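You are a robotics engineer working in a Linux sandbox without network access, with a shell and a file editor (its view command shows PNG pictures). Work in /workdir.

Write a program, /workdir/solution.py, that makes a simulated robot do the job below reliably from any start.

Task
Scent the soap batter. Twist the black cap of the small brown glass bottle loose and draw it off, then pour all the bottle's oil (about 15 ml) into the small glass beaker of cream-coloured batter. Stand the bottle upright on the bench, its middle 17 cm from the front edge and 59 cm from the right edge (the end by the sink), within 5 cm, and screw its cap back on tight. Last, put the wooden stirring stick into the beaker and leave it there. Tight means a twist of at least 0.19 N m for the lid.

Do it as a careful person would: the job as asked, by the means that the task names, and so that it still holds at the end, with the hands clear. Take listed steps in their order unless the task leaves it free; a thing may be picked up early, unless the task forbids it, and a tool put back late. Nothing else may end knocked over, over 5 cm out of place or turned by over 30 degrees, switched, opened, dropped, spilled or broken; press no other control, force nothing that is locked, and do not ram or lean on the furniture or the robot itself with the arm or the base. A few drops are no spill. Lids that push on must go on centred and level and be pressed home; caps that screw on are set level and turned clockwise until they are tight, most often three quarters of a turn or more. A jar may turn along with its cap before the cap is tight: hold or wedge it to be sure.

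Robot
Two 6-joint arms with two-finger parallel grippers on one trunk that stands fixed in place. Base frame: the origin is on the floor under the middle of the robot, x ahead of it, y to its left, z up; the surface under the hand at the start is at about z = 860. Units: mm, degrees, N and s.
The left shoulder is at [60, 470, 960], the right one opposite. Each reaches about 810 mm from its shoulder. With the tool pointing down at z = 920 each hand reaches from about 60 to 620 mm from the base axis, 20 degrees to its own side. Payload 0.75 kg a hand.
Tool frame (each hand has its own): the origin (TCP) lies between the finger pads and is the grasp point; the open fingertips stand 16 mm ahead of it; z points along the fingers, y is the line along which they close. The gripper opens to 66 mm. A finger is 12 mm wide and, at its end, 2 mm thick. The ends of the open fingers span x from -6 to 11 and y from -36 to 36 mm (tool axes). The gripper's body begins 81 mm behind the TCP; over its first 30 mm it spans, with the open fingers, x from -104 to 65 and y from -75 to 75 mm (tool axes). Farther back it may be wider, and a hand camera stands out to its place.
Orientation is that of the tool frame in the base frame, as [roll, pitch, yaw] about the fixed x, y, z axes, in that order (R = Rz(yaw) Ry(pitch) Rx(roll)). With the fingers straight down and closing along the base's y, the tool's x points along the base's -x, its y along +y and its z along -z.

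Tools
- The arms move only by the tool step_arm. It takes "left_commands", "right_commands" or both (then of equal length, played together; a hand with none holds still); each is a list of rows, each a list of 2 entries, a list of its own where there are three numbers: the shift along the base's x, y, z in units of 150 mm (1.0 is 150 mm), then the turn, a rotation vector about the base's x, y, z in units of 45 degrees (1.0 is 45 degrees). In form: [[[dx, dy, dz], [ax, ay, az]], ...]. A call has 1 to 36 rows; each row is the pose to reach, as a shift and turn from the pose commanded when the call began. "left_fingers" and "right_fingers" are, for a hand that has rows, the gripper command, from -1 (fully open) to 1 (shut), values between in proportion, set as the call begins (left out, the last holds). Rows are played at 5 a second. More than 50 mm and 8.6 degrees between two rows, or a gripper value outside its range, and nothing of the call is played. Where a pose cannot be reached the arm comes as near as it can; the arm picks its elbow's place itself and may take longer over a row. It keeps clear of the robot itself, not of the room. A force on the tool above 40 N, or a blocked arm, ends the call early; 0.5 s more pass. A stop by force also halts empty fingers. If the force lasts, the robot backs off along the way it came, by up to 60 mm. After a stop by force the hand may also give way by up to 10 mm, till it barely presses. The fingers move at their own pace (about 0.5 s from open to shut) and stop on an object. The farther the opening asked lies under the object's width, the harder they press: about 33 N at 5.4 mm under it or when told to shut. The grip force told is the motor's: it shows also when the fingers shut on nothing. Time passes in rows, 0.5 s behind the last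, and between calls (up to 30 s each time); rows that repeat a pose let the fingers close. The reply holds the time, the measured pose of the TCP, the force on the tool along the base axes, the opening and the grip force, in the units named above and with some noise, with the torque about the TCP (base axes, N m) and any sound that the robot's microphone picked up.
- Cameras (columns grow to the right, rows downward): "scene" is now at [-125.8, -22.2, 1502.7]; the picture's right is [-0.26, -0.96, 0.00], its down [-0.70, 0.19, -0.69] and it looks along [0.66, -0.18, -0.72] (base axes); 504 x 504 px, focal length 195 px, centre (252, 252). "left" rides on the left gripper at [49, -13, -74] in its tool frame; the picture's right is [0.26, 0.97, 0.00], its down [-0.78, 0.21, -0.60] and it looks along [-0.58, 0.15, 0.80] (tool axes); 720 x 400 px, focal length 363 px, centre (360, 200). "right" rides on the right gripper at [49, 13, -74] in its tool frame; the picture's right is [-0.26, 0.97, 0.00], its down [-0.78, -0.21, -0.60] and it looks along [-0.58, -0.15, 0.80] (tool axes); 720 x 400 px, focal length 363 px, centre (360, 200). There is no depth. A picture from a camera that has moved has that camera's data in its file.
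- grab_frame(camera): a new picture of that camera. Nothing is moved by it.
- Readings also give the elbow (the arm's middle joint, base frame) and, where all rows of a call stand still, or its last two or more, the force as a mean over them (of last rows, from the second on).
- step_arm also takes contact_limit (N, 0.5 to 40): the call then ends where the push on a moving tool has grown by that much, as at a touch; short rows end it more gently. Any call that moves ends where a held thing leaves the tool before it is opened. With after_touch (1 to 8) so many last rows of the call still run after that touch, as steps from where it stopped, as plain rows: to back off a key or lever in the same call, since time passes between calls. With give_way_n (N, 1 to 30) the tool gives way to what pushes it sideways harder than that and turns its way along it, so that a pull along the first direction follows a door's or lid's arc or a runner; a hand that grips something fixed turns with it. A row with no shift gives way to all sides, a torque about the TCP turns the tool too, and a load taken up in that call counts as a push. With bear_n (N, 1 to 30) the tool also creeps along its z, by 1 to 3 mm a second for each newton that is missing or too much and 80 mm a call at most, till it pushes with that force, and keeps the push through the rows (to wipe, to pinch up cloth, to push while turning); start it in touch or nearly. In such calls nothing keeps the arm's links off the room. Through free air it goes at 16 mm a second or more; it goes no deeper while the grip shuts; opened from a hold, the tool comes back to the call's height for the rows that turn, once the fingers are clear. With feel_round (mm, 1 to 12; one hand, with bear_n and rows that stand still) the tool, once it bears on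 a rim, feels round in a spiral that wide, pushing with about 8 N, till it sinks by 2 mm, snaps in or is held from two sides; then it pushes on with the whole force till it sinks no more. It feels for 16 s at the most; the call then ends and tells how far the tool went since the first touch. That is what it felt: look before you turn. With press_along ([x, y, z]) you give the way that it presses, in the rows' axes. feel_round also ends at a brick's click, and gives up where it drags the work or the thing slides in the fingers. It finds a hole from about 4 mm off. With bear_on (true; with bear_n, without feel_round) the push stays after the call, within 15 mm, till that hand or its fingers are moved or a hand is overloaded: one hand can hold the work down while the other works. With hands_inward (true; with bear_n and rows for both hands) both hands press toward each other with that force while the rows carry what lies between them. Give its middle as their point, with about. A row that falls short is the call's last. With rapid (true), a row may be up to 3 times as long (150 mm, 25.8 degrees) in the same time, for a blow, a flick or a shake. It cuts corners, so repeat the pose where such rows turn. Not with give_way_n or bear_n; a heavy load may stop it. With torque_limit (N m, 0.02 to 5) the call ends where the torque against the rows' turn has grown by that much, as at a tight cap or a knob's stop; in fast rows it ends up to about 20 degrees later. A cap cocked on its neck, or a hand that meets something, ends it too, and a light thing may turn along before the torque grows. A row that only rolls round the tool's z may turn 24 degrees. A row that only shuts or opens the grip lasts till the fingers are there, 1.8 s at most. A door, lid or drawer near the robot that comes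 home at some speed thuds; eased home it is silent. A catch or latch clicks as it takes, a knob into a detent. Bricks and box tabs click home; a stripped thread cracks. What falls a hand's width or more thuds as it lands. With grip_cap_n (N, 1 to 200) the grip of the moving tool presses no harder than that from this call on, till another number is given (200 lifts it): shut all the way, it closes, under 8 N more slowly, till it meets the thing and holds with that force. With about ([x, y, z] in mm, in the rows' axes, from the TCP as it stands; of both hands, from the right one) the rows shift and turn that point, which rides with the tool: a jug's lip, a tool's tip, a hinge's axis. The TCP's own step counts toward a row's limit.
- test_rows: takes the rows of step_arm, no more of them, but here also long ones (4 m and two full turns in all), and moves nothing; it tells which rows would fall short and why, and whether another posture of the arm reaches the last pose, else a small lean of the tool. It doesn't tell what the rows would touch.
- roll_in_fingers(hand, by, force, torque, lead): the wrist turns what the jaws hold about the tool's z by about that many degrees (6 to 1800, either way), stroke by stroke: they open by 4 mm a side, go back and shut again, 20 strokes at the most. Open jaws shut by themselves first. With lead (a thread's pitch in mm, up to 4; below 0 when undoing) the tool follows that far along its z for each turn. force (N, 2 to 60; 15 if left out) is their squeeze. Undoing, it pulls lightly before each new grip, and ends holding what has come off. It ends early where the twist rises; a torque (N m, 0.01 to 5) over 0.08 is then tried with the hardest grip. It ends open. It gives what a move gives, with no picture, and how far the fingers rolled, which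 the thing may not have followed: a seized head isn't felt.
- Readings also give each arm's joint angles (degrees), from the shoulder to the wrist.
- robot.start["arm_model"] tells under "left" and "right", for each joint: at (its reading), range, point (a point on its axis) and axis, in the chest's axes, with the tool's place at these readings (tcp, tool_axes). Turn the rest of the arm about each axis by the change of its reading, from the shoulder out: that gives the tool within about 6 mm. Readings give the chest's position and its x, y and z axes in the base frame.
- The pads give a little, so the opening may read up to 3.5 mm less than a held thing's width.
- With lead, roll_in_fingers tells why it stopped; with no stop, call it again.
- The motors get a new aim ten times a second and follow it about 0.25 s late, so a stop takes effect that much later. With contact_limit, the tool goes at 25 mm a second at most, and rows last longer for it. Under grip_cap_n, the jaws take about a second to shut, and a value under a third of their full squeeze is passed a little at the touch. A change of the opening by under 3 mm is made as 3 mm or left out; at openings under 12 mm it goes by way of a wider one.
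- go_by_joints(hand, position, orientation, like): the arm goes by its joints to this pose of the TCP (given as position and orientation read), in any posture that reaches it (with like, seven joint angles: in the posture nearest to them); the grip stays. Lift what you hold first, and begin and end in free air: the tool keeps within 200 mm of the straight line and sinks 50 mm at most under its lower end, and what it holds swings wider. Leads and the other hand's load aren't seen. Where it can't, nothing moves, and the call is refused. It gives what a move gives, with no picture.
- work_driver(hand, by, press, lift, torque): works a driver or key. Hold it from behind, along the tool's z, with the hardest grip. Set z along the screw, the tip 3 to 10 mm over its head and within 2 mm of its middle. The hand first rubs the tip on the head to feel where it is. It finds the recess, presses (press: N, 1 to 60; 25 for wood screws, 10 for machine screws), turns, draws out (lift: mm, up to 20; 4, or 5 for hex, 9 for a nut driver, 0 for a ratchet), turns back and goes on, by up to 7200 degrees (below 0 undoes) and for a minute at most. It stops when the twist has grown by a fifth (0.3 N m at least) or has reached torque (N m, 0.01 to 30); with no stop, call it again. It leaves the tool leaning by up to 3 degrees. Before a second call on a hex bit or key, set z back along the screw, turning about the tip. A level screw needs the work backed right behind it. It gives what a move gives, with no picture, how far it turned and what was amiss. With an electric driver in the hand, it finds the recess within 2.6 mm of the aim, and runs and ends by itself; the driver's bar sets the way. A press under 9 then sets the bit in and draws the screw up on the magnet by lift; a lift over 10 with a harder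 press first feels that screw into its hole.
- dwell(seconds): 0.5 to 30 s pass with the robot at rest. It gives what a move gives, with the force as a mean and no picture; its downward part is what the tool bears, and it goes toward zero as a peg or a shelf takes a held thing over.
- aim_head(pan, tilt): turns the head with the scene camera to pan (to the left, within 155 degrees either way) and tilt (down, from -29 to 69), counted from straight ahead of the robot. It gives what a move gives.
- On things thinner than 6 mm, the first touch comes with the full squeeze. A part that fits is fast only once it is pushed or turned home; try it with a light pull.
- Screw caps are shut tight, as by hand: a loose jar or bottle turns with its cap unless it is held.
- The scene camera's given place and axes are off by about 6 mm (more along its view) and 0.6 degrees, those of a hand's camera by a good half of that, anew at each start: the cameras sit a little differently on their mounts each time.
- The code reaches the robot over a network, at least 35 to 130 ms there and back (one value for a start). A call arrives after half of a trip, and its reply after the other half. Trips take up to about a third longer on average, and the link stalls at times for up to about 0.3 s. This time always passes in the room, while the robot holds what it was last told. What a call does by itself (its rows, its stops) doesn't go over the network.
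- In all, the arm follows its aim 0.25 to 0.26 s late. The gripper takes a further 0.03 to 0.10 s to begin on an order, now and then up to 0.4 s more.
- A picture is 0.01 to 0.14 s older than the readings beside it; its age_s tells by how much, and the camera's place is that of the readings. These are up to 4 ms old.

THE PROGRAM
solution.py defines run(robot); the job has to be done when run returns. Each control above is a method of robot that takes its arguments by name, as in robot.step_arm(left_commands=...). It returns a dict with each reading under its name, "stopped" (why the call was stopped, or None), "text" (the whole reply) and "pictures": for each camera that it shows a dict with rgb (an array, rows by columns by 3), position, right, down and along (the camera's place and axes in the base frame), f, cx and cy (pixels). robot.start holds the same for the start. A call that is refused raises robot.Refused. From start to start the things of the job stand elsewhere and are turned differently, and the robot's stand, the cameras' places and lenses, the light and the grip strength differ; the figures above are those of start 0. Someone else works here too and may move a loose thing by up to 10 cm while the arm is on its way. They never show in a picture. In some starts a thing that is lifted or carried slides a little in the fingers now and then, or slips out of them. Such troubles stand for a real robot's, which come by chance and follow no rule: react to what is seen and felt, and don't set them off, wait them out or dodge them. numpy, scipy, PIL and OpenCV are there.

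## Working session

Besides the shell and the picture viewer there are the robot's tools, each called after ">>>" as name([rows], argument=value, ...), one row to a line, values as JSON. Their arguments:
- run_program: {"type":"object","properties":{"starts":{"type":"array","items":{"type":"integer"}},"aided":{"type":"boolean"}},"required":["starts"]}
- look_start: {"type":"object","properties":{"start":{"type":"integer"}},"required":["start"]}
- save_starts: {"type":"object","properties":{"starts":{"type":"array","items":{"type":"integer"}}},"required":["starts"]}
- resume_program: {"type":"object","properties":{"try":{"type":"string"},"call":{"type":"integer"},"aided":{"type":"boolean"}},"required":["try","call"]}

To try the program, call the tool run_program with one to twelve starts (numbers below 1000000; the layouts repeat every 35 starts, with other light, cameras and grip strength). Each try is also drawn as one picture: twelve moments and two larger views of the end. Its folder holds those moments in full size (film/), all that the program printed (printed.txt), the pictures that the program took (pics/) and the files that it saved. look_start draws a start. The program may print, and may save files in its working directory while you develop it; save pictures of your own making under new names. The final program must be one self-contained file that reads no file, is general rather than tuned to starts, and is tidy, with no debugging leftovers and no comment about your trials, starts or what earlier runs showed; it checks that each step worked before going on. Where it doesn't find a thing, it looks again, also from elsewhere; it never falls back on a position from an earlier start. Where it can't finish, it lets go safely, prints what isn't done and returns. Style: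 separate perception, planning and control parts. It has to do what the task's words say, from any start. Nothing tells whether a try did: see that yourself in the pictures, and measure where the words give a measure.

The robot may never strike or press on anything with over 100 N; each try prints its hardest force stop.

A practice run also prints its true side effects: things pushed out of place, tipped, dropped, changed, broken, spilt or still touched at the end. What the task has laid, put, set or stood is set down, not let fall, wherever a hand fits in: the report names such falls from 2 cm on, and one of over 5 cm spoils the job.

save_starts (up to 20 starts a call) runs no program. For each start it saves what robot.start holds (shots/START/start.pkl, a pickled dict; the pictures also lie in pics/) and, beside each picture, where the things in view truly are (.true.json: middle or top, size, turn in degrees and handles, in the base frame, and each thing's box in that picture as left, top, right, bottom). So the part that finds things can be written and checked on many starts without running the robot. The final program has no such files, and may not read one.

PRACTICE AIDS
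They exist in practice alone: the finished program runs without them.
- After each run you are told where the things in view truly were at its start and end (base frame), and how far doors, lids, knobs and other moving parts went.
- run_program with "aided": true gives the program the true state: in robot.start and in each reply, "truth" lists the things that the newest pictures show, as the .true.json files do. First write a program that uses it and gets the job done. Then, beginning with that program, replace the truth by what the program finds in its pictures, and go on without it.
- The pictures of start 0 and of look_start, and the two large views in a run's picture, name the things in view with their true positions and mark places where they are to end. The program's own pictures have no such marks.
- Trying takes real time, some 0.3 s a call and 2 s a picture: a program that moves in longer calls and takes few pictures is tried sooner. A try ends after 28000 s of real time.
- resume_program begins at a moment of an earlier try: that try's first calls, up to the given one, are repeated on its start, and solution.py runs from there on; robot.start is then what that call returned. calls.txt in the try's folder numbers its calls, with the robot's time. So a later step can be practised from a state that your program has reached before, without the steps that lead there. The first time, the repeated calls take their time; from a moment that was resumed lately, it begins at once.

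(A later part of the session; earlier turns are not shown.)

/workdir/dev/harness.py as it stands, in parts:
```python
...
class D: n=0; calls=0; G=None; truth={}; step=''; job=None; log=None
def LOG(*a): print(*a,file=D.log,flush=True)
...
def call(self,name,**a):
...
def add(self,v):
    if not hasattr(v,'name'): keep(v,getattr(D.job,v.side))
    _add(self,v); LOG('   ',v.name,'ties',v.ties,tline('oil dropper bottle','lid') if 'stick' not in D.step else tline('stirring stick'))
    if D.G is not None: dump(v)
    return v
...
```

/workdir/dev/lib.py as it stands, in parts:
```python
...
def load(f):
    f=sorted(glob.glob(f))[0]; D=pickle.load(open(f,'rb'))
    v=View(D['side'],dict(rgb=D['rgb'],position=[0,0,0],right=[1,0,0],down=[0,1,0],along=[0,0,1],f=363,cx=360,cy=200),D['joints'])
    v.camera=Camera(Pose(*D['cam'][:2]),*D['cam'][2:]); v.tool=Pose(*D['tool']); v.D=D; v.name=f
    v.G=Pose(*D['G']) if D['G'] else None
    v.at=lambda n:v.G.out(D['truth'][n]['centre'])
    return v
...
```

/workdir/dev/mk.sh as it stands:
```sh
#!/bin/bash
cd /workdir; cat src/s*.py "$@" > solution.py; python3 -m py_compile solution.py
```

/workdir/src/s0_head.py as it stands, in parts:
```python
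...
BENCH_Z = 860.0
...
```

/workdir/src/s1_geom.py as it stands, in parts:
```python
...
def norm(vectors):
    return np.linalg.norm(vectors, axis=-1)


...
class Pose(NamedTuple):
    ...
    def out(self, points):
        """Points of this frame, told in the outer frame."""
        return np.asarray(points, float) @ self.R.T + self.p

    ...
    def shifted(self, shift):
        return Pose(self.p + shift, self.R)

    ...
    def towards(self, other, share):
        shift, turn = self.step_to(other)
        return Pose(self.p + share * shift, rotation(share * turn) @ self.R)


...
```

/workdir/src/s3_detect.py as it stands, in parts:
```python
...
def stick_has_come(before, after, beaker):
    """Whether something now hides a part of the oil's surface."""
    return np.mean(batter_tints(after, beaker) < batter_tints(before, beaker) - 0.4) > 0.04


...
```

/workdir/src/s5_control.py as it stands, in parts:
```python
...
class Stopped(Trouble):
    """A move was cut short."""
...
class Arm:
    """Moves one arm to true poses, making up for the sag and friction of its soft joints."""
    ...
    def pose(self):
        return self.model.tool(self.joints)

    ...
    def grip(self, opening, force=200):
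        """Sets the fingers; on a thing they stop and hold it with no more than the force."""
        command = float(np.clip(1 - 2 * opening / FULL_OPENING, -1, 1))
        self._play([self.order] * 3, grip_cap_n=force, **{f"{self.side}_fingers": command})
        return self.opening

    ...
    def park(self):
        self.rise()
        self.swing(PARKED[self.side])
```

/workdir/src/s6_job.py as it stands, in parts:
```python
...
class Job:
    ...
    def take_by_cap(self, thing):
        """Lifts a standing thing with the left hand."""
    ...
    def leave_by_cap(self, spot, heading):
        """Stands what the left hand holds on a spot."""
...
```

```bash
cd /workdir && sed -i 's/- 0.4) > 0.04/- 0.4) > 0.07/' src/s3_detect.py && cat > dev/inject.py <<'EOF'

# ---- injected faults (development only)
import os
START=int(os.getcwd().split('start')[-1]); FIRED=set()
PLAN=eval(open('/workdir/dev/inject_plan.txt').read()).get(START,{})
def once(k):
    if k in PLAN and k not in FIRED: FIRED.add(k); print('INJECT',k,D.calls); LOG('INJECT',k); return True
def after(name,fn):
    f=getattr(Job,name)
    def g(self,*a,**k): r=f(self,*a,**k); fn(self,*a); return r
    setattr(Job,name,g)
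def drop(arm):
    w=arm.opening; arm.grip(w+14); arm.link.call('dwell',seconds=1); arm.grip(0); raise Stopped('held thing left the tool')
def a1(j):
    if once('carry_bottle'):
        old=j.bottle.pose; j.right.park(); j.take_by_cap(j.bottle); j.leave_by_cap(old.p+PLAN['carry_bottle'],20); j.bottle.pose=old
    if once('beaker'): j.beaker.pose=j.beaker.pose.shifted(PLAN['beaker'])
after('look_round',a1)
def a2(j):
    if once('cap'): j.cap.pose=j.cap.pose.shifted(PLAN['cap'])
after('stand_bottle',a2)
def a3(j):
    if once('beaker2'): j.beaker.pose=j.beaker.pose.shifted(PLAN['beaker2'])
after('shut_bottle',a3)
_line=Arm.line
def line(self,pose,*a,**k):
    j=D.job; load=j.loads.get(self) if hasattr(j,'loads') else None
    key=load and f'drop_{load.thing.name}_{D.step}'
    if key in PLAN and key not in FIRED:
        h0=self.pose.out(load.pose.p)[2]-BENCH_Z; h1=pose.out(load.pose.p)[2]-BENCH_Z; h=PLAN[key]
        if h=='move' and norm((pose.p-self.pose.p)[:2])>60: once(key); _line(self,self.pose.towards(pose,.8)); drop(self)
        elif h!='move' and min(h0,h1)<h<max(h0,h1): once(key); _line(self,self.pose.towards(pose,(h-h0)/(h1-h0))); drop(self)
    return _line(self,pose,*a,**k)
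Arm.line=line
EOF
cat > dev/inject_plan.txt <<'EOF'
{0:{'carry_bottle':[20,98,0],'beaker':[-60,70,0],'cap':[-70,60,0],'beaker2':[80,-40,0],'drop_stick_take_stick':50},
 2:{'drop_bottle_pour':20,'drop_cap_shut_bottle':25,'drop_bottle_stand_bottle':20},
 4:{'drop_cap_open_bottle':85,'drop_stick_put_stick':'move'},
 5:{'carry_bottle':[-70,-60,0],'drop_cap_shut_bottle':90,'drop_stick_take_stick':105}}
EOF
dev/mk.sh dev/harness.py dev/inject.py
```

```text
(no output)
```

>>> run_program(starts=[0,2,4,5], aided=true)

```text
start 0: the program ran to its end; ended at 1005 s after 383 calls; force stops 0; side effects: none; picture: runs/028_start0/film.png
truly, at the start (base frame, mm): oil dropper bottle middle [330.0, 140.0, 900.0], turned -60.0 degrees; batter beaker middle [485.0, -28.0, 907.0], turned 55.0 degrees; soap bench top [675.0, 550.0, 860.0], turned -90.0 degrees; stirring stick middle [720.0, -280.0, 959.0], turned -90.0 degrees; lid middle [330.0, 140.0, 934.0], turned -60.0 degrees; soap mould middle [525.0, -150.0, 878.0], turned -90.0 degrees; kitchen scale tare button middle [524.0, 95.0, 879.0], slid to -0.0 (shut 0.0, open 2.0); rubber stamp middle [520.0, -280.0, 899.0], turned -90.0 degrees
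truly, at the end (base frame, mm): oil dropper bottle middle [375.0, 79.0, 900.0], turned -46.0 degrees; batter beaker middle [485.0, -28.0, 907.0], turned 55.0 degrees; soap bench top [675.0, 550.0, 860.0], turned -90.0 degrees; stirring stick middle [489.0, -48.0, 953.0], turned -81.0 degrees; rubber stamp middle [520.0, -280.0, 899.0], turned -90.0 degrees; soap mould middle [525.0, -150.0, 878.0], turned -90.0 degrees; batch card middle [530.0, -420.0, 860.0], turned -87.0 degrees; lid middle [375.0, 79.0, 935.0], turned 28.0 degrees; fresh calendula soap bar middle [520.0, 375.0, 872.0], turned -96.0 degrees; soap mould middle [630.0, -190.0, 878.0], turned -90.0 degrees; press lever middle [648.0, 430.0, 1174.0], turned to -0.0 degrees (shut 0.0, open 90.0); fresh lavender soap bar middle [525.0, 500.0, 872.0], turned -86.0 degrees; press ram middle [660.0, 470.0, 1034.0], slid to -0.0 (shut 0.0, open 38.0); tool pot middle [720.0, -280.0, 905.0], turned -90.0 degrees; fresh juniper soap bar middle [625.0, 310.0, 872.0], turned -5.0 degrees; kitchen scale tare button middle [524.0, 95.0, 879.0], slid to -0.0 (shut 0.0, open 2.0)
truly, parts that move: kitchen scale tare button slides from 0 (shut) to 2 (open) mm: -0 at the start, -0 to -0 on the way, -0 at the end; pink pigment pump slides from 0 (shut) to 13 (open) mm: -0 at the start, -0 to -0 on the way, -0 at the end; press lever turns from 0 (shut) to 90 (open) degrees: -0 at the start, -0 to -0 on the way, -0 at the end; press ram slides from 0 (shut) to 38 (open) mm: -0 at the start, -0 to -0 on the way, -0 at the end; stirrer plate stir dial turns from 0 (shut) to 180 (open) degrees: 0 at the start, 0 to 0 on the way, 0 at the end; left hot plate heat dial turns from 210 (shut) to 0 (open) degrees: 210 at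 the start, 210 to 210 on the way, 210 at the end; right hot plate heat dial turns from 210 (shut) to 0 (open) degrees: 210 at the start, 210 to 210 on the way, 210 at the end
INJECT carry_bottle 35
INJECT beaker 61
in hold_bottle 63: in open_bottle 63: Trouble: the bottle is not where it was.
in pour 168: Trouble: the beaker is not where it was.
INJECT cap 216
in shut_bottle 218: Trouble: the cap is not where it was.
set on in 10 calls, off [-0.5  1.1]
tight 265.0 0.36 60.0
INJECT beaker2 311
INJECT drop_stick_take_stick 319
in take_stick 323: in put_stick 323: Trouble: held thing left the tool.
SLID put_stick 342 stick8.2 [ 5.9 -0.7  6.6] 2.3
in put_stick 347: Trouble: the beaker is not where it was.
SLID put_stick 360 stick8.2 [-4.9  0.2  3.3] 0.3
The job is done.
cpu 198 calls 383

start 2: the program ran to its end; ended at 756 s after 312 calls; force stops 0; side effects: none; picture: runs/028_start2/film.png
truly, at the start (base frame, mm): oil dropper bottle middle [330.0, 140.0, 900.0], turned -60.0 degrees; batter beaker middle [530.0, -3.0, 907.0], turned -15.0 degrees; soap bench top [675.0, 550.0, 860.0], turned -90.0 degrees; stirring stick middle [720.0, -280.0, 959.0], turned -90.0 degrees; lid middle [330.0, 140.0, 934.0], turned -60.0 degrees; kitchen scale tare button middle [524.0, 95.0, 879.0], slid to -0.0 (shut 0.0, open 2.0); soap mould middle [525.0, -150.0, 878.0], turned -90.0 degrees; rubber stamp middle [520.0, -280.0, 899.0], turned -90.0 degrees; kitchen scale middle [610.0, 150.0, 869.0], turned -90.0 degrees
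truly, at the end (base frame, mm): oil dropper bottle middle [368.0, 75.0, 900.0], turned -54.0 degrees; batter beaker middle [530.0, -3.0, 907.0], turned -15.0 degrees; soap bench top [675.0, 550.0, 860.0], turned -90.0 degrees; stirring stick middle [536.0, -24.0, 953.0], turned -93.0 degrees; rubber stamp middle [520.0, -280.0, 899.0], turned -90.0 degrees; soap mould middle [525.0, -150.0, 878.0], turned -90.0 degrees; batch card middle [530.0, -420.0, 860.0], turned -87.0 degrees; lid middle [368.0, 75.0, 935.0], turned 34.0 degrees; fresh calendula soap bar middle [520.0, 375.0, 872.0], turned -96.0 degrees; soap mould middle [630.0, -190.0, 878.0], turned -90.0 degrees; press lever middle [648.0, 430.0, 1174.0], turned to -0.0 degrees (shut 0.0, open 90.0); fresh lavender soap bar middle [525.0, 500.0, 872.0], turned -86.0 degrees; press ram middle [660.0, 470.0, 1034.0], slid to -0.0 (shut 0.0, open 38.0); tool pot middle [720.0, -280.0, 905.0], turned -90.0 degrees; fresh juniper soap bar middle [625.0, 310.0, 872.0], turned -5.0 degrees; kitchen scale tare button middle [524.0, 95.0, 879.0], slid to -0.0 (shut 0.0, open 2.0)
truly, parts that move: kitchen scale tare button slides from 0 (shut) to 2 (open) mm: -0 at the start, -0 to -0 on the way, -0 at the end; pink pigment pump slides from 0 (shut) to 13 (open) mm: -0 at the start, -0 to -0 on the way, -0 at the end; press lever turns from 0 (shut) to 90 (open) degrees: -0 at the start, -0 to -0 on the way, -0 at the end; press ram slides from 0 (shut) to 38 (open) mm: -0 at the start, -0 to -0 on the way, -0 at the end; right hot plate heat dial turns from 210 (shut) to 0 (open) degrees: 210 at the start, 210 to 210 on the way, 210 at the end; left hot plate heat dial turns from 210 (shut) to 0 (open) degrees: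 210 at the start, 210 to 210 on the way, 210 at the end; stirrer plate stir dial turns from 0 (shut) to 180 (open) degrees: 0 at the start, 0 to 0 on the way, 0 at the end
INJECT drop_bottle_pour 94
in pour 98: Trouble: held thing left the tool.
SLID pour 104 learnt [-7.5  0.3  2.6] 1.2
SLID stand_bottle 120 learnt [-1.3 -0.1  4.8] 2.0
INJECT drop_bottle_stand_bottle 122
in stand_bottle 126: Trouble: held thing left the tool.
INJECT drop_cap_shut_bottle 159
in shut_bottle 163: Trouble: held thing left the tool.
set on in 9 calls, off [0.3 0.8]
tight 270.0 0.4 60.0
SLID put_stick 271 stick8.2 [ 5.8 -0.3 14.2] 4.0
in put_stick 276: Trouble: the beaker is not where it was.
The job is done.
cpu 109 calls 312

start 4: the program ran to its end; ended at 634 s after 298 calls; force stops 0; side effects: stir stick was dropped, not set down; picture: runs/028_start4/film.png
truly, at the start (base frame, mm): oil dropper bottle middle [330.0, 140.0, 900.0], turned -60.0 degrees; batter beaker middle [433.0, -15.0, 907.0], turned 67.0 degrees; soap bench top [675.0, 550.0, 860.0], turned -90.0 degrees; stirring stick middle [720.0, -280.0, 959.0], turned -90.0 degrees; lid middle [330.0, 140.0, 934.0], turned -60.0 degrees; batch card middle [530.0, -420.0, 860.0], turned -87.0 degrees; kitchen scale tare button middle [524.0, 95.0, 879.0], slid to -0.0 (shut 0.0, open 2.0); rubber stamp middle [520.0, -280.0, 899.0], turned -90.0 degrees
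truly, at the end (base frame, mm): oil dropper bottle middle [374.0, 78.0, 900.0], turned -51.0 degrees; batter beaker middle [433.0, -15.0, 907.0], turned 67.0 degrees; soap bench top [675.0, 550.0, 860.0], turned -90.0 degrees; stirring stick middle [495.0, -390.0, 868.0], turned -10.0 degrees; rubber stamp middle [520.0, -280.0, 899.0], turned -90.0 degrees; soap mould middle [525.0, -150.0, 878.0], turned -90.0 degrees; batch card middle [530.0, -420.0, 860.0], turned -87.0 degrees; fresh calendula soap bar middle [520.0, 375.0, 872.0], turned -96.0 degrees; lid middle [374.0, 78.0, 935.0], turned 18.0 degrees; soap mould middle [630.0, -190.0, 878.0], turned -90.0 degrees; press lever middle [648.0, 430.0, 1174.0], turned to -0.0 degrees (shut 0.0, open 90.0); fresh lavender soap bar middle [525.0, 500.0, 872.0], turned -86.0 degrees; press ram middle [660.0, 470.0, 1034.0], slid to -0.0 (shut 0.0, open 38.0); tool pot middle [720.0, -280.0, 905.0], turned -90.0 degrees; fresh juniper soap bar middle [625.0, 310.0, 872.0], turned -5.0 degrees; kitchen scale tare button middle [524.0, 95.0, 879.0], slid to -0.0 (shut 0.0, open 2.0)
truly, parts that move: kitchen scale tare button slides from 0 (shut) to 2 (open) mm: -0 at the start, -0 to -0 on the way, -0 at the end; press lever turns from 0 (shut) to 90 (open) degrees: -0 at the start, -0 to -0 on the way, -0 at the end; pink pigment pump slides from 0 (shut) to 13 (open) mm: -0 at the start, -0 to -0 on the way, -0 at the end; press ram slides from 0 (shut) to 38 (open) mm: -0 at the start, -0 to -0 on the way, -0 at the end; left hot plate heat dial turns from 210 (shut) to 0 (open) degrees: 210 at the start, 210 to 210 on the way, 210 at the end; right hot plate heat dial turns from 210 (shut) to 0 (open) degrees: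 210 at the start, 210 to 210 on the way, 210 at the end; stirrer plate stir dial turns from 0 (shut) to 180 (open) degrees: 0 at the start, 0 to 0 on the way, 0 at the end
INJECT drop_cap_open_bottle 82
in open_bottle 86: Trouble: held thing left the tool.
SLID put_cap_aside 92 CAP [-3.7 -0.6  9.3] 1.9
SLID set_cap_on 166 CAP [0.6 0.  0.5] 3.7
set on in 16 calls, off [0.3 0.2]
tight 265.0 0.41 60.0
INJECT drop_stick_put_stick 236
TEXT put_stick 238 step_arm ['heard: thud']
in put_stick 240: Trouble: held thing left the tool.
in take_stick 259: in put_stick 259: Trouble: the stick is not where it was.
in take_stick 274: in put_stick 274: Trouble: the right fingers missed the stick.
in take_stick 285: in put_stick 285: Trouble: the stick is not where it was.
in take_stick 294: in put_stick 294: Trouble: there is no way to get at the stick.
Not done: put the stick into the beaker; leave the bottle at its place.
cpu 95 calls 298

start 5: the program ran to its end; ended at 808 s after 354 calls; force stops 0; side effects: none; picture: runs/028_start5/film.png
truly, at the start (base frame, mm): oil dropper bottle middle [330.0, 140.0, 900.0], turned -60.0 degrees; batter beaker middle [504.0, -39.0, 907.0], turned 158.0 degrees; soap bench top [675.0, 550.0, 860.0], turned -90.0 degrees; stirring stick middle [720.0, -280.0, 959.0], turned -90.0 degrees; lid middle [330.0, 140.0, 934.0], turned -60.0 degrees; soap mould middle [525.0, -150.0, 878.0], turned -90.0 degrees; kitchen scale tare button middle [524.0, 95.0, 879.0], slid to -0.0 (shut 0.0, open 2.0); rubber stamp middle [520.0, -280.0, 899.0], turned -90.0 degrees
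truly, at the end (base frame, mm): oil dropper bottle middle [373.0, 79.0, 900.0], turned -60.0 degrees; batter beaker middle [506.0, -37.0, 907.0], turned 153.0 degrees; soap bench top [675.0, 550.0, 860.0], turned -90.0 degrees; stirring stick middle [505.0, -58.0, 948.0], turned 1.0 degrees; rubber stamp middle [520.0, -280.0, 899.0], turned -90.0 degrees; soap mould middle [525.0, -150.0, 878.0], turned -90.0 degrees; batch card middle [530.0, -420.0, 860.0], turned -87.0 degrees; lid middle [373.0, 79.0, 935.0], turned 40.0 degrees; fresh calendula soap bar middle [520.0, 375.0, 872.0], turned -96.0 degrees; soap mould middle [630.0, -190.0, 878.0], turned -90.0 degrees; press lever middle [648.0, 430.0, 1174.0], turned to -0.0 degrees (shut 0.0, open 90.0); fresh lavender soap bar middle [525.0, 500.0, 872.0], turned -86.0 degrees; press ram middle [660.0, 470.0, 1034.0], slid to -0.0 (shut 0.0, open 38.0); tool pot middle [717.0, -279.0, 905.0], turned -85.0 degrees; fresh juniper soap bar middle [625.0, 310.0, 872.0], turned -5.0 degrees; kitchen scale tare button middle [524.0, 95.0, 879.0], slid to -0.0 (shut 0.0, open 2.0)
truly, parts that move: kitchen scale tare button slides from 0 (shut) to 2 (open) mm: -0 at the start, -0 to -0 on the way, -0 at the end; pink pigment pump slides from 0 (shut) to 13 (open) mm: -0 at the start, -0 to -0 on the way, -0 at the end; press lever turns from 0 (shut) to 90 (open) degrees: -0 at the start, -0 to -0 on the way, -0 at the end; press ram slides from 0 (shut) to 38 (open) mm: -0 at the start, -0 to -0 on the way, -0 at the end; stirrer plate stir dial turns from 0 (shut) to 180 (open) degrees: 0 at the start, 0 to 0 on the way, 0 at the end; left hot plate heat dial turns from 210 (shut) to 0 (open) degrees: 210 at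 the start, 210 to 210 on the way, 210 at the end; right hot plate heat dial turns from 210 (shut) to 0 (open) degrees: 210 at the start, 210 to 210 on the way, 210 at the end
INJECT carry_bottle 35
in hold_bottle 63: in open_bottle 63: Trouble: the bottle is not where it was.
INJECT drop_cap_shut_bottle 170
TEXT shut_bottle 172 step_arm ['heard: thud']
in shut_bottle 174: Trouble: held thing left the tool.
set on in 15 calls, off [0.3 1.3]
tight 265.0 0.35 60.0
INJECT drop_stick_take_stick 288
TEXT take_stick 290 step_arm ['heard: thud']
in take_stick 292: in put_stick 292: Trouble: held thing left the tool.
in take_stick 303: in put_stick 303: Trouble: there is no way to get at the stick.
in take_stick 316: in put_stick 316: Trouble: there is no way to get at the stick.
MOVED take_stick 329 tool pot [720.0, -280.0, 905.0] [717.0, -278.0, 906.0]
SLID put_stick 331 stick4.2 [ -7.4  -0.1 -10.3] 3.9
MOVED put_stick 339 batter beaker [504.0, -39.0, 907.0] [530.0, -33.0, 916.0]
MOVED put_stick 341 batter beaker [530.0, -33.0, 916.0] [506.0, -37.0, 907.0]
The job is done.
cpu 139 calls 354
```

```bash
cd /workdir && ls && wc -l src/*.py && cat dev/mk.sh && cat src/s0_head.py src/s1_geom.py
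```

```text
__pycache__
dev
mont.py
old
pics
runs
shots
solution.py
src
start0
tab.py
v
   34 src/s0_head.py
  156 src/s1_geom.py
  299 src/s2_calib.py
  213 src/s3_detect.py
  211 src/s4_plan.py
  201 src/s5_control.py
  551 src/s6_job.py
 1665 total
#!/bin/bash
cd /workdir; cat src/s*.py "$@" > solution.py; python3 -m py_compile solution.py
"""Scent the soap batter: uncap the oil bottle, empty it into the beaker, stand it at its place,
cap it tight and put the stirring stick into the beaker.

Parts: geometry, perception, planning, control, and the job that joins them.
Units are mm, degrees, N and s; places are in the robot's base frame.
"""
from typing import NamedTuple

import cv2
import numpy as np
from scipy.ndimage import map_coordinates, maximum_filter1d, uniform_filter1d
from scipy.optimize import least_squares
from scipy.spatial.transform import Rotation
from scipy.stats import qmc

BENCH_Z = 860.0
UP = np.array([0.0, 0.0, 1.0])

BOTTLE_HEIGHT, BOTTLE_RADIUS = 80.0, 16.0
CAP_HEIGHT, CAP_RADIUS = 18.0, 12.0
CAP_TOP_TIGHT, CAP_TOP_LOOSE = 83.0, 87.0       # over the bottle's foot
THREAD_PITCH = 4.0
BEAKER_HEIGHT, BEAKER_RADIUS, BEAKER_FLOOR = 95.0, 35.0, 4.0
STICK_LENGTH, STICK_WIDTH, STICK_THICKNESS = 190.0, 16.0, 7.0
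POT_HEIGHT, POT_FLOOR = 90.0, 4.0

PLACE_FROM_FRONT, PLACE_FROM_RIGHT, PLACE_TOLERANCE = 170.0, 590.0, 50.0
TIGHT_TWIST = 0.19


class Trouble(Exception):
    """A step did not work out."""


# ======================================================================== geometry

def rotation(vector):
    return cv2.Rodrigues(np.radians(np.asarray(vector, float)))[0]


def rotation_vector(matrix):
    return Rotation.from_matrix(matrix).as_rotvec(degrees=True)


def norm(vectors):
    return np.linalg.norm(vectors, axis=-1)


def unit(vectors):
    return vectors / np.maximum(norm(vectors), 1e-9)[..., None]


def level(heading):
    """The level unit vector at a heading."""
    return np.array([np.cos(np.radians(heading)), np.sin(np.radians(heading)), 0.0])


def heading_of(vector):
    return np.degrees(np.arctan2(vector[1], vector[0]))


def angle_between(a, b):
    return np.degrees(np.arccos(np.clip(unit(a) @ unit(b), -1, 1)))


def turn_between(a, b):
    """The shortest rotation vector that takes direction a to direction b."""
    return unit(np.cross(a, b)) * angle_between(a, b)


def wrap(angles):
    return (angles + 180) % 360 - 180


def at_height(point, z):
    return np.array([point[0], point[1], z], float)


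class Pose(NamedTuple):
    p: np.ndarray
    R: np.ndarray

    def out(self, points):
        """Points of this frame, told in the outer frame."""
        return np.asarray(points, float) @ self.R.T + self.p

    def into(self, points):
        """Points of the outer frame, told in this frame."""
        return (np.asarray(points, float) - self.p) @ self.R

    def then(self, inner):
        return Pose(self.out(inner.p), self.R @ inner.R)

    def inverse(self):
        return Pose(-self.p @ self.R, self.R.T)

    def shifted(self, shift):
        return Pose(self.p + shift, self.R)

    def turned(self, vector, about):
        turn = rotation(vector)
        return Pose(about + turn @ (self.p - about), turn @ self.R)

    def step_to(self, other):
        """Shift and rotation vector that lead to the other pose."""
        return other.p - self.p, rotation_vector(other.R @ self.R.T)

    def towards(self, other, share):
        shift, turn = self.step_to(other)
        return Pose(self.p + share * shift, rotation(share * turn) @ self.R)


def upright(point):
    return Pose(np.asarray(point, float), np.eye(3))


def box(xs, ys, zs):
    return np.array([[x, y, z] for x in xs for y in ys for z in zs], float)


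def hand_points(opening):
    """Points on the outside of a hand, in its tool frame: fingers, rail, camera, bracket, wrist."""
    sides = np.array([-1, 1])
    return np.concatenate([
        box([-2, 10], sides * (opening / 2 + 3), [16]), box([-10, 24], sides * (opening / 2 + 17), [-35]),
        box([-14, 26], sides * (opening / 2 + 27), [-60]), box([-18, 18], np.linspace(-75, 75, 5), [-81, -110]),
        box([57], [-23, 23], [-67]), box([65], [-23, 23], [-81]), box([-60, -102], [-30, 0, 30], [-95]),
        box([-111], [-30, 0, 30], [-117]), box([-35, 35], [-35, 35], [-150, -200])])


FULL_OPENING = 66.0
HAND = hand_points(FULL_OPENING)


def attitude(heading, pitch):
    """Tool axes: fingers at a heading and pitched down, closing level, hand camera on top."""
    z = np.cos(np.radians(pitch)) * level(heading) - np.sin(np.radians(pitch)) * UP
    y = level(heading - 90)
    return np.column_stack([np.cross(y, z), y, z])


def placed(axes, tool_point, target):
    """The tool pose with these axes that has a point of the tool at the target."""
    return Pose(np.asarray(target, float) - axes @ np.asarray(tool_point, float), axes)


class Kinematics:
    """The six moving joints of one arm: waist, shoulder, elbow, forearm roll, wrist, tool roll."""

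    UPPER, FORE, HAND = np.hypot(300, 60), 300.0, 200.0
    CRANK = np.degrees(np.arctan2(60, 300))
    FLANGE = np.array([[0, 0, 1], [0, 1, 0], [-1, 0, 0]], float)

    def __init__(self, side):
        self.sign = 1 if side == "right" else -1
        self.shoulder = np.array([60.0, -470.0 * self.sign, 960.0])

    def chain(self, q):
        """Elbow, wrist and tool pose."""
        waist = rotation([0, 0, self.sign * q[0]])
        elbow = self.shoulder + waist @ rotation([0, q[1] + self.CRANK, 0])[:, 2] * self.UPPER
        fore = waist @ rotation([0, q[1] + q[2] - 90, 0])
        wrist = elbow + fore[:, 0] * self.FORE
        hand = (fore @ rotation([self.sign * q[3], 0, 0]) @ rotation([0, q[4], 0])
                @ rotation([self.sign * q[5], 0, 0]))
        return elbow, wrist, Pose(wrist + hand[:, 0] * self.HAND, hand @ self.FLANGE)

    def forward(self, q):
        return self.chain(q)[2]

    def inverse(self, pose):
        """Joint angles with the elbow up and the wrist bent forward; None beyond reach."""
        span = pose.p - pose.R[:, 2] * self.HAND - self.shoulder
        length = norm(span)
        if not 100 < length < self.UPPER + self.FORE:
            return None

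        def corner(near, far):
            return np.degrees(np.arccos((near ** 2 + length ** 2 - far ** 2) / (2 * near * length)))

        heading, rise = heading_of(span), np.degrees(np.arcsin(span[2] / length))
        shoulder = 90 - rise - corner(self.UPPER, self.FORE) - self.CRANK
        dip = corner(self.FORE, self.UPPER) - rise
        m = (rotation([0, 0, heading]) @ rotation([0, dip, 0])).T @ pose.R @ self.FLANGE.T
        first, bend, last = np.degrees([np.arctan2(m[1, 0], -m[2, 0]), np.arccos(np.clip(m[0, 0], -1, 1)),
                                        np.arctan2(m[0, 1], m[0, 2])])
        return np.array([self.sign * heading, shoulder, dip + 90 - shoulder,
                         self.sign * first, bend, self.sign * last])
```

```bash
cd /workdir && cat src/s6_job.py | head -420
```

```text
# ======================================================================== looking for things

NEAR, FAR = 14.0, 140.0     # how far from where it was last seen a thing is expected, and searched for


class Thing:
    """What is known of a thing: how it looks now, and where it was last seen."""

    def __init__(self, name, guises):
        self.name, self.guises = name, guises
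        self.looks, self.pose, self.missing = guises[0], None, True

    @property
    def foot(self):
        return self.pose.p

    def note(self, found):
        """Takes over what a search has found, and tells whether it found anything."""
        self.missing = found is None
        if found:
            self.pose, self.looks = found
        return not self.missing


class Scout:
    """Moves the hand cameras to where they see, and keeps track of the things."""

    def __init__(self, arms):
        self.survey = Survey({arm.side: arm.model for arm in arms})

    def look(self, arm):
        return self.survey.add(arm.picture())

    def tour(self, arm, shift):
        """Pictures the bench from many poses, for the arm's errors and for what stands there."""
        views = []
        for pose in survey_poses(arm.side, arm.model, shift):
            arm.swing(pose)
            views.append(self.look(arm))
        arm.model.fingertips = see_fingertips(views, arm.model.nominal_mount)
        return views

    def confirm(self, arm, thing):
        """Makes sure, from where the hand is, that a thing is about where it was. Returns the picture."""
        view = self.look(arm)
        if not thing.note(find_standing([view], [thing.looks], thing.pose, NEAR)):
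            raise Trouble(f"the {thing.name} is not where it was")
        return view

    def search(self, arm, thing):
        """Looks for a thing from one side after another, where it was and all round."""
        views = []
        arm.rise()
        for pose in lookouts(arm.model, thing.foot + thing.looks.height / 2 * UP):
            arm.swing(pose)
            views.append(self.look(arm))
            if len(views) > 1 and thing.note(find_standing(views, thing.guises, thing.pose, FAR)):
                thing.note(find_standing(views, thing.guises, thing.pose, NEAR))
                return
        raise Trouble(f"the {thing.name} is not to be seen")

    def search_stick(self, arm, stick):
        """Looks for the stick where it was last seen, then place by place. Returns the pictures of it."""
        places = [at_height(place, BENCH_Z + POT_FLOOR) for place in STICK_SEARCH]
        for place in ([stick.foot] if stick.pose else []) + places:
            views = []
            for pose in lookouts(arm.model, place + 160 * UP, 12, 290)[:2]:
                arm.swing(pose)
                views.append(self.look(arm))
            if views and (stick.note(find_standing(views, stick.guises, upright(place), FAR))
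                          or stick.note(find_standing(views, stick.guises, upright(place), 60, lean=30))):
                return views
        raise Trouble("the stick is not to be seen")


# ======================================================================== the job

ATTEMPTS = 5
BOTTLE_GRIP, CAP_GRIP, STICK_GRIP = (27.5, 33.5), (20.0, 25.0), (3.0, 19.0)     # openings that tell a good hold


class Load(NamedTuple):
    """A held thing, its looks and pose in the tool frame, and the tool's pose where it was taken."""
    thing: Thing
    looks: Looks
    pose: Pose
    taken_at: Pose


def needed(plan, what):
    if plan is None:
        raise Trouble(f"there is no way to {what}")
    return plan


class Job:
    """The steps of the job. Each first brings about what it needs, so that it can be tried again."""

    def __init__(self, robot):
        self.link = Link(robot)
        self.left, self.right = Arm(self.link, "left"), Arm(self.link, "right")
        self.models = {"left": self.left.model, "right": self.right.model}
        self.scout = Scout([self.left, self.right])
        self.bottle = Thing("bottle", [SHUT_BOTTLE, LOOSELY_CAPPED_BOTTLE, OPEN_BOTTLE])
        self.cap, self.beaker, self.stick = Thing("cap", [CAP]), Thing("beaker", [BEAKER]), Thing("stick", STICKS)
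        self.loads = {self.left: None, self.right: None}
        self.tours = 0
        self.place = None           # where the bottle is to end
        self.heading = None         # of the right hand at the bottle
        self.plain_batter = None    # a picture of it without the oil
        self.screwed = 0.0          # how far the cap has been turned since it was set on

    def steps(self):
        return {"find the things": self.look_round,
                "take the cap off": self.open_bottle,
                "pour the oil into the beaker": self.pour,
                "stand the bottle at its place": self.stand_bottle,
                "screw the cap on tight": self.shut_bottle,
                "put the stick into the beaker": self.put_stick,
                "leave the bottle at its place": self.check_bottle}

    # ---------------------------------------------------------------- handling in general

    def pinch(self, arm, thing, openings):
        if not openings[0] < arm.grip(0) < openings[1]:
            thing.missing = True
            raise Trouble(f"the {arm.side} fingers missed the {thing.name}")

    def take(self, arm, thing, pose, looks=None):
        """Notes that a hand holds a thing, which the fingers have drawn to their middle."""
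        held = arm.pose.inverse().then(pose)
        middle = held.out(held.into(np.zeros(3)) * UP)
        self.loads[arm] = Load(thing, looks or thing.looks, held.shifted([0, -middle[1], 0]), arm.pose)

    def holds(self, arm, thing):
        return self.loads[arm] is not None and self.loads[arm].thing is thing

    def see_load(self, arm):
        """Where the held thing now sits in the hand."""
        load = self.loads[arm]
        self.loads[arm] = load._replace(pose=find_in_hand(self.scout.look(arm), load.looks, load.pose))
        return self.loads[arm].pose

    def set_down(self, arm, axes, spot):
        """Stands the held thing upright on the bench, coming from just above it, and lets go."""
        stand = levelled(axes, self.see_load(arm), spot)
        stand = stand.shifted(max(BENCH_Z + 2 - lowest(stand), 0) * UP)
        arm.line(stand.shifted(5 * UP), 30)
        arm.settle(stand.shifted(5 * UP), 1.5, 2)
        if not arm.lower_onto(stand, 16):
            raise Trouble(f"the {self.loads[arm].thing.name} does not meet the bench")
        self.release(arm)

    def release(self, arm):
        """Opens the fingers, gently at first, from a thing that stands."""
        load, self.loads[arm] = self.loads[arm], None
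        load.thing.pose = upright(at_height(arm.pose.out(load.pose.p), BENCH_Z))
        arm.grip(arm.opening + 10)
        arm.grip(FULL_OPENING)

    def withdraw(self, arm):
        """Takes an empty hand away from the things."""
        arm.grip(FULL_OPENING)
        if arm is self.right and lowest(arm.pose) < FREE_HEIGHT:
            arm.line(over_hold(arm.pose))
        elif arm.pose.p[2] < FREE_HEIGHT + 20:
            arm.line(Pose(at_height(arm.pose.p, FREE_HEIGHT + 35), arm.pose.R))
        arm.park()

    def regroup(self):
        """After a trouble: notes what has slipped, and brings the hands to where a step can begin."""
        for arm, load in self.loads.items():
            if load and arm.grip(0) < STICK_GRIP[0]:
                load.thing.pose = upright(at_height(arm.pose.out(load.pose.p), load.thing.foot[2]))
                load.thing.missing, self.loads[arm] = True, None
                self.bottle.missing |= load.thing is self.cap
        if self.holds(self.left, self.cap):
            self.put_cap_aside()
        elif self.loads[self.left]:
            self.put_back(self.left)
        else:
            self.withdraw(self.left)
        load = self.loads[self.right]
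        if load and self.right.pose.out(load.pose.p)[2] > BENCH_Z + 8:
            self.lift_clear(self.right)
            self.right.line(PARKED["right"])
        else:
            if load:
                self.release(self.right)
            self.withdraw(self.right)

    def lift_clear(self, arm):
        """Raises the hand till it and its load are over all that stands about."""
        foot = arm.pose.out(self.loads[arm].pose.p)
        lack = FREE_HEIGHT - min(foot[2], lowest(arm.pose))
        if lack > 8:
            arm.line(arm.pose.shifted(lack * UP))

    def put_back(self, arm):
        """Stands a held thing where it was taken."""
        load = self.loads[arm]
        self.lift_clear(arm)
        arm.line(load.taken_at.shifted(120 * UP))
        arm.line(load.taken_at.shifted(8 * UP), 50)
        arm.lower_onto(load.taken_at, 10)
        self.release(arm)
        self.withdraw(arm)

    def let_go(self):
        """Leaves the hands empty and clear."""
        self.regroup()
        if self.loads[self.right]:
            self.put_back(self.right)

    # ---------------------------------------------------------------- finding the things

    def look_round(self):
        scout, shift = self.scout, self.tours * 15 * level(120 * self.tours)
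        if not self.tours:
            for arm in (self.left, self.right):
                scout.survey.add(View(arm.side, self.link.readings["pictures"][arm.side], arm.joints))
        self.tours += 1
        self.right.park()
        views = scout.tour(self.left, shift)
        self.left.park()
        views += scout.tour(self.right, shift)
        scout.survey.refine()
        self.place = find_place(scout.survey.views)
        if self.place is None:
            raise Trouble("the bench's edges are not to be seen")
        for thing in (self.bottle, self.beaker):
            thing.note((find_anywhere(views, thing.looks), thing.looks))
        scout.search(self.right, self.beaker)

    # ---------------------------------------------------------------- the right hand and the bottle

    def hold_bottle(self):
        """Closes the right hand on the standing bottle."""
        right, bottle = self.right, self.bottle
        if self.holds(right, bottle):
            return
        if bottle.missing:
            self.scout.search(right, bottle)
        if plan_hold(self.models, bottle.foot, self.beaker.foot) is None and bottle.looks is SHUT_BOTTLE:
            self.bring_bottle()
        self.heading = needed(plan_hold(self.models, bottle.foot, self.beaker.foot), "get at the bottle")
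        right.swing(over_hold(hold_pose(bottle.foot, self.heading)))
        self.scout.confirm(right, bottle)
        right.line(over_hold(hold_pose(bottle.foot, self.heading), 0.4))
        self.scout.confirm(right, bottle)
        right.line(hold_pose(bottle.foot, self.heading), 50)
        self.close_on_bottle()

    def close_on_bottle(self):
        right, bottle = self.right, self.bottle
        self.scout.look(right)
        right.settle(hold_pose(bottle.foot, self.heading), 1.5)
        self.pinch(right, bottle, BOTTLE_GRIP)
        right.lean(-UP, 0.8)
        self.take(right, bottle, bottle.pose)

    def lift_bottle(self):
        """Takes the open bottle up, having learnt how it looks in the hand."""
        right, bottle = self.right, self.bottle
        self.hold_bottle()
        if right.pose.out(self.loads[right].pose.p)[2] < BENCH_Z + 8:
            self.take(right, bottle, bottle.pose)
            view, load = self.scout.look(right), self.loads[right]
            self.loads[right] = load._replace(looks=learn_bottle(view, view.tool.out(load.pose.p)))
            right.line(right.pose.shifted(10 * UP), 25)
            right.line(over_hold(right.pose))

    def pour(self):
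        left, right, beaker = self.left, self.right, self.beaker

        def plan():
            return needed(plan_pour(right.model, self.see_load(right), beaker.foot), "pour where the beaker stands")

        if beaker.missing:
            self.scout.search(left, beaker)
            left.park()
        self.lift_bottle()
        poses = plan()
        right.line(poses[0])
        left.swing(needed(plan_watch(left.model, beaker.foot, poses[::5]), "watch the beaker"))
        view = self.scout.confirm(left, beaker)
        self.plain_batter = self.plain_batter or view
        poses = plan()
        right.line(poses[0])
        try:
            right.through(poses[1:])
            self.link.call("dwell", seconds=5)
        finally:
            reached = np.argmin([norm(right.pose.step_to(pose)[1]) for pose in poses])
            right.through(poses[reached::-2] + poses[:1])
        if not oil_has_come(self.plain_batter, self.scout.look(left), beaker.foot):
            raise Trouble("no oil shows on the batter")
        left.park()

    def stand_bottle(self):
        right = self.right
        self.lift_bottle()
        spot, self.heading = needed(plan_stand(self.models, self.place, self.beaker.foot), "stand the bottle at its place")
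        axes = attitude(self.heading, HOLD_PITCH)
        right.line(over_hold(levelled(axes, self.see_load(right), spot), 1.1))
        right.line(over_hold(levelled(axes, self.see_load(right), spot), 0.25))
        self.set_down(right, axes, spot)
        self.close_on_bottle()

    # ---------------------------------------------------------------- the left hand and the cap

    def reach_cap(self, thing, heading):
        """Brings the open left hand down round the cap, which is the top of the thing."""
        left, top = self.left, thing.looks.height * UP
        for height in (48, 0):
            left.line(cap_pose(thing.foot + top + height * UP, heading), 60)
            self.scout.confirm(left, thing)
        left.grip(40)
        left.settle(cap_pose(thing.foot + top, heading))

    def take_by_cap(self, thing):
        """Lifts a standing thing with the left hand."""
        left, top = self.left, thing.foot + thing.looks.height * UP
        heading, _ = needed(plan_from_above(left.model, top, self.beaker.foot, self.right.pose), f"get at the {thing.name}")
        left.swing(cap_pose(top + 120 * UP, heading))
        self.scout.confirm(left, thing)
        self.reach_cap(thing, heading)
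        self.pinch(left, thing, CAP_GRIP)
        self.take(left, thing, thing.pose)
        left.line(left.pose.shifted(10 * UP), 25)
        self.lift_clear(left)

    def leave_by_cap(self, spot, heading):
        """Stands what the left hand holds on a spot."""
        left, thing, axes = self.left, self.loads[self.left].thing, attitude(heading, 90)
        self.lift_clear(left)
        left.swing(levelled(axes, self.loads[left].pose, at_height(spot, FREE_HEIGHT)))
        left.line(levelled(axes, self.loads[left].pose, spot + 30 * UP))
        self.set_down(left, axes, spot)
        self.scout.confirm(left, thing)
        self.withdraw(left)

    def bring_bottle(self):
        """Carries the shut bottle to its place with the left hand."""
        self.right.park()
        spot, _ = needed(plan_stand(self.models, self.place, self.beaker.foot), "stand the bottle at its place")
        heading, _ = needed(plan_from_above(self.left.model, spot + CAP_TOP_TIGHT * UP, self.beaker.foot, self.right.pose),
                            "stand the bottle at its place")
        self.take_by_cap(self.bottle)
        self.leave_by_cap(spot, heading)

    def put_cap_aside(self):
        spots = around(self.bottle.foot, (110, 140, 170, 200), range(60, 121, 15))
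        spots = [spot for spot in spots if is_bare(self.scout.survey.views, spot)]
        plan = plan_cap_spot(self.left.model, spots, self.place, self.beaker.foot, self.right.pose)
        self.leave_by_cap(*needed(plan, "put the cap aside"))

    def stroke_range(self):
        """The left hand's first and last heading for turning the cap, as far apart as the robot lets them be."""
        top, last = self.bottle.foot + (CAP_TOP_TIGHT - 10) * UP, self.heading + STROKE_ENDS[1]
        for first in np.arange(self.heading + STROKE_ENDS[0], last - 15, 10):
            if self.left.may_go([cap_pose(top, heading) for heading in np.linspace(first - 3, last, 8)]):
                return first, last
        raise Trouble("the left hand has no room at the cap")

    def go_over_bottle(self):
        self.left.swing(cap_pose(self.bottle.foot + 195 * UP, self.heading + 40))
        return self.stroke_range()

    def open_bottle(self):
        self.hold_bottle()
        if self.bottle.looks is not OPEN_BOTTLE:
            first, last = self.go_over_bottle()
            self.reach_cap(self.bottle, first)
            self.unscrew_cap(first, last)
            self.put_cap_aside()

    def unscrew_cap(self, first, last):
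        """Turns the cap loose stroke by stroke, and draws it off."""
        left, bottle, stroke = self.left, self.bottle, last - first
        top = bottle.looks.height
        for turned in np.arange(stroke, 900, stroke):
            left.settle(cap_pose(bottle.foot + top * UP, first), 2.0, 2)
            self.pinch(left, bottle, CAP_GRIP)
            rise = min(THREAD_PITCH * stroke / 360, CAP_TOP_LOOSE - top)
            left.roll(-stroke, -rise)
            top += rise
            self.cap.pose = upright(bottle.foot)
            seat, bottle_z = left.pose, self.right.pose.p[2]
            if turned > 330:
                self.take(left, self.cap, upright(bottle.foot + (top - CAP_HEIGHT) * UP))
                left.line(seat.shifted(7 * UP), 20)
                if (left.pose.p[2] - seat.p[2]) - (self.right.pose.p[2] - bottle_z) > 4.5:
                    break
                self.loads[left] = None
                left.line(seat, 20)
            left.grip(36)
            left.roll(stroke)
        else:
            raise Trouble("the cap does not come off")
        bottle.looks = OPEN_BOTTLE
        left.line(left.pose.shifted(16 * UP), 25)
        left.line(left.pose.shifted(50 * UP))
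        self.scout.confirm(left, bottle)

    def shut_bottle(self):
        left, right, bottle = self.left, self.right, self.bottle
        self.hold_bottle()
        if bottle.looks is OPEN_BOTTLE:
            if self.cap.missing:
                self.scout.search(left, self.cap)
            self.take_by_cap(self.cap)
            first, last = self.go_over_bottle()
            self.set_cap_on(last)
        else:
            first, last = self.go_over_bottle()
            self.reach_cap(bottle, last)
        self.screw_cap_tight(first, last)
        if self.screwed < 140:
```

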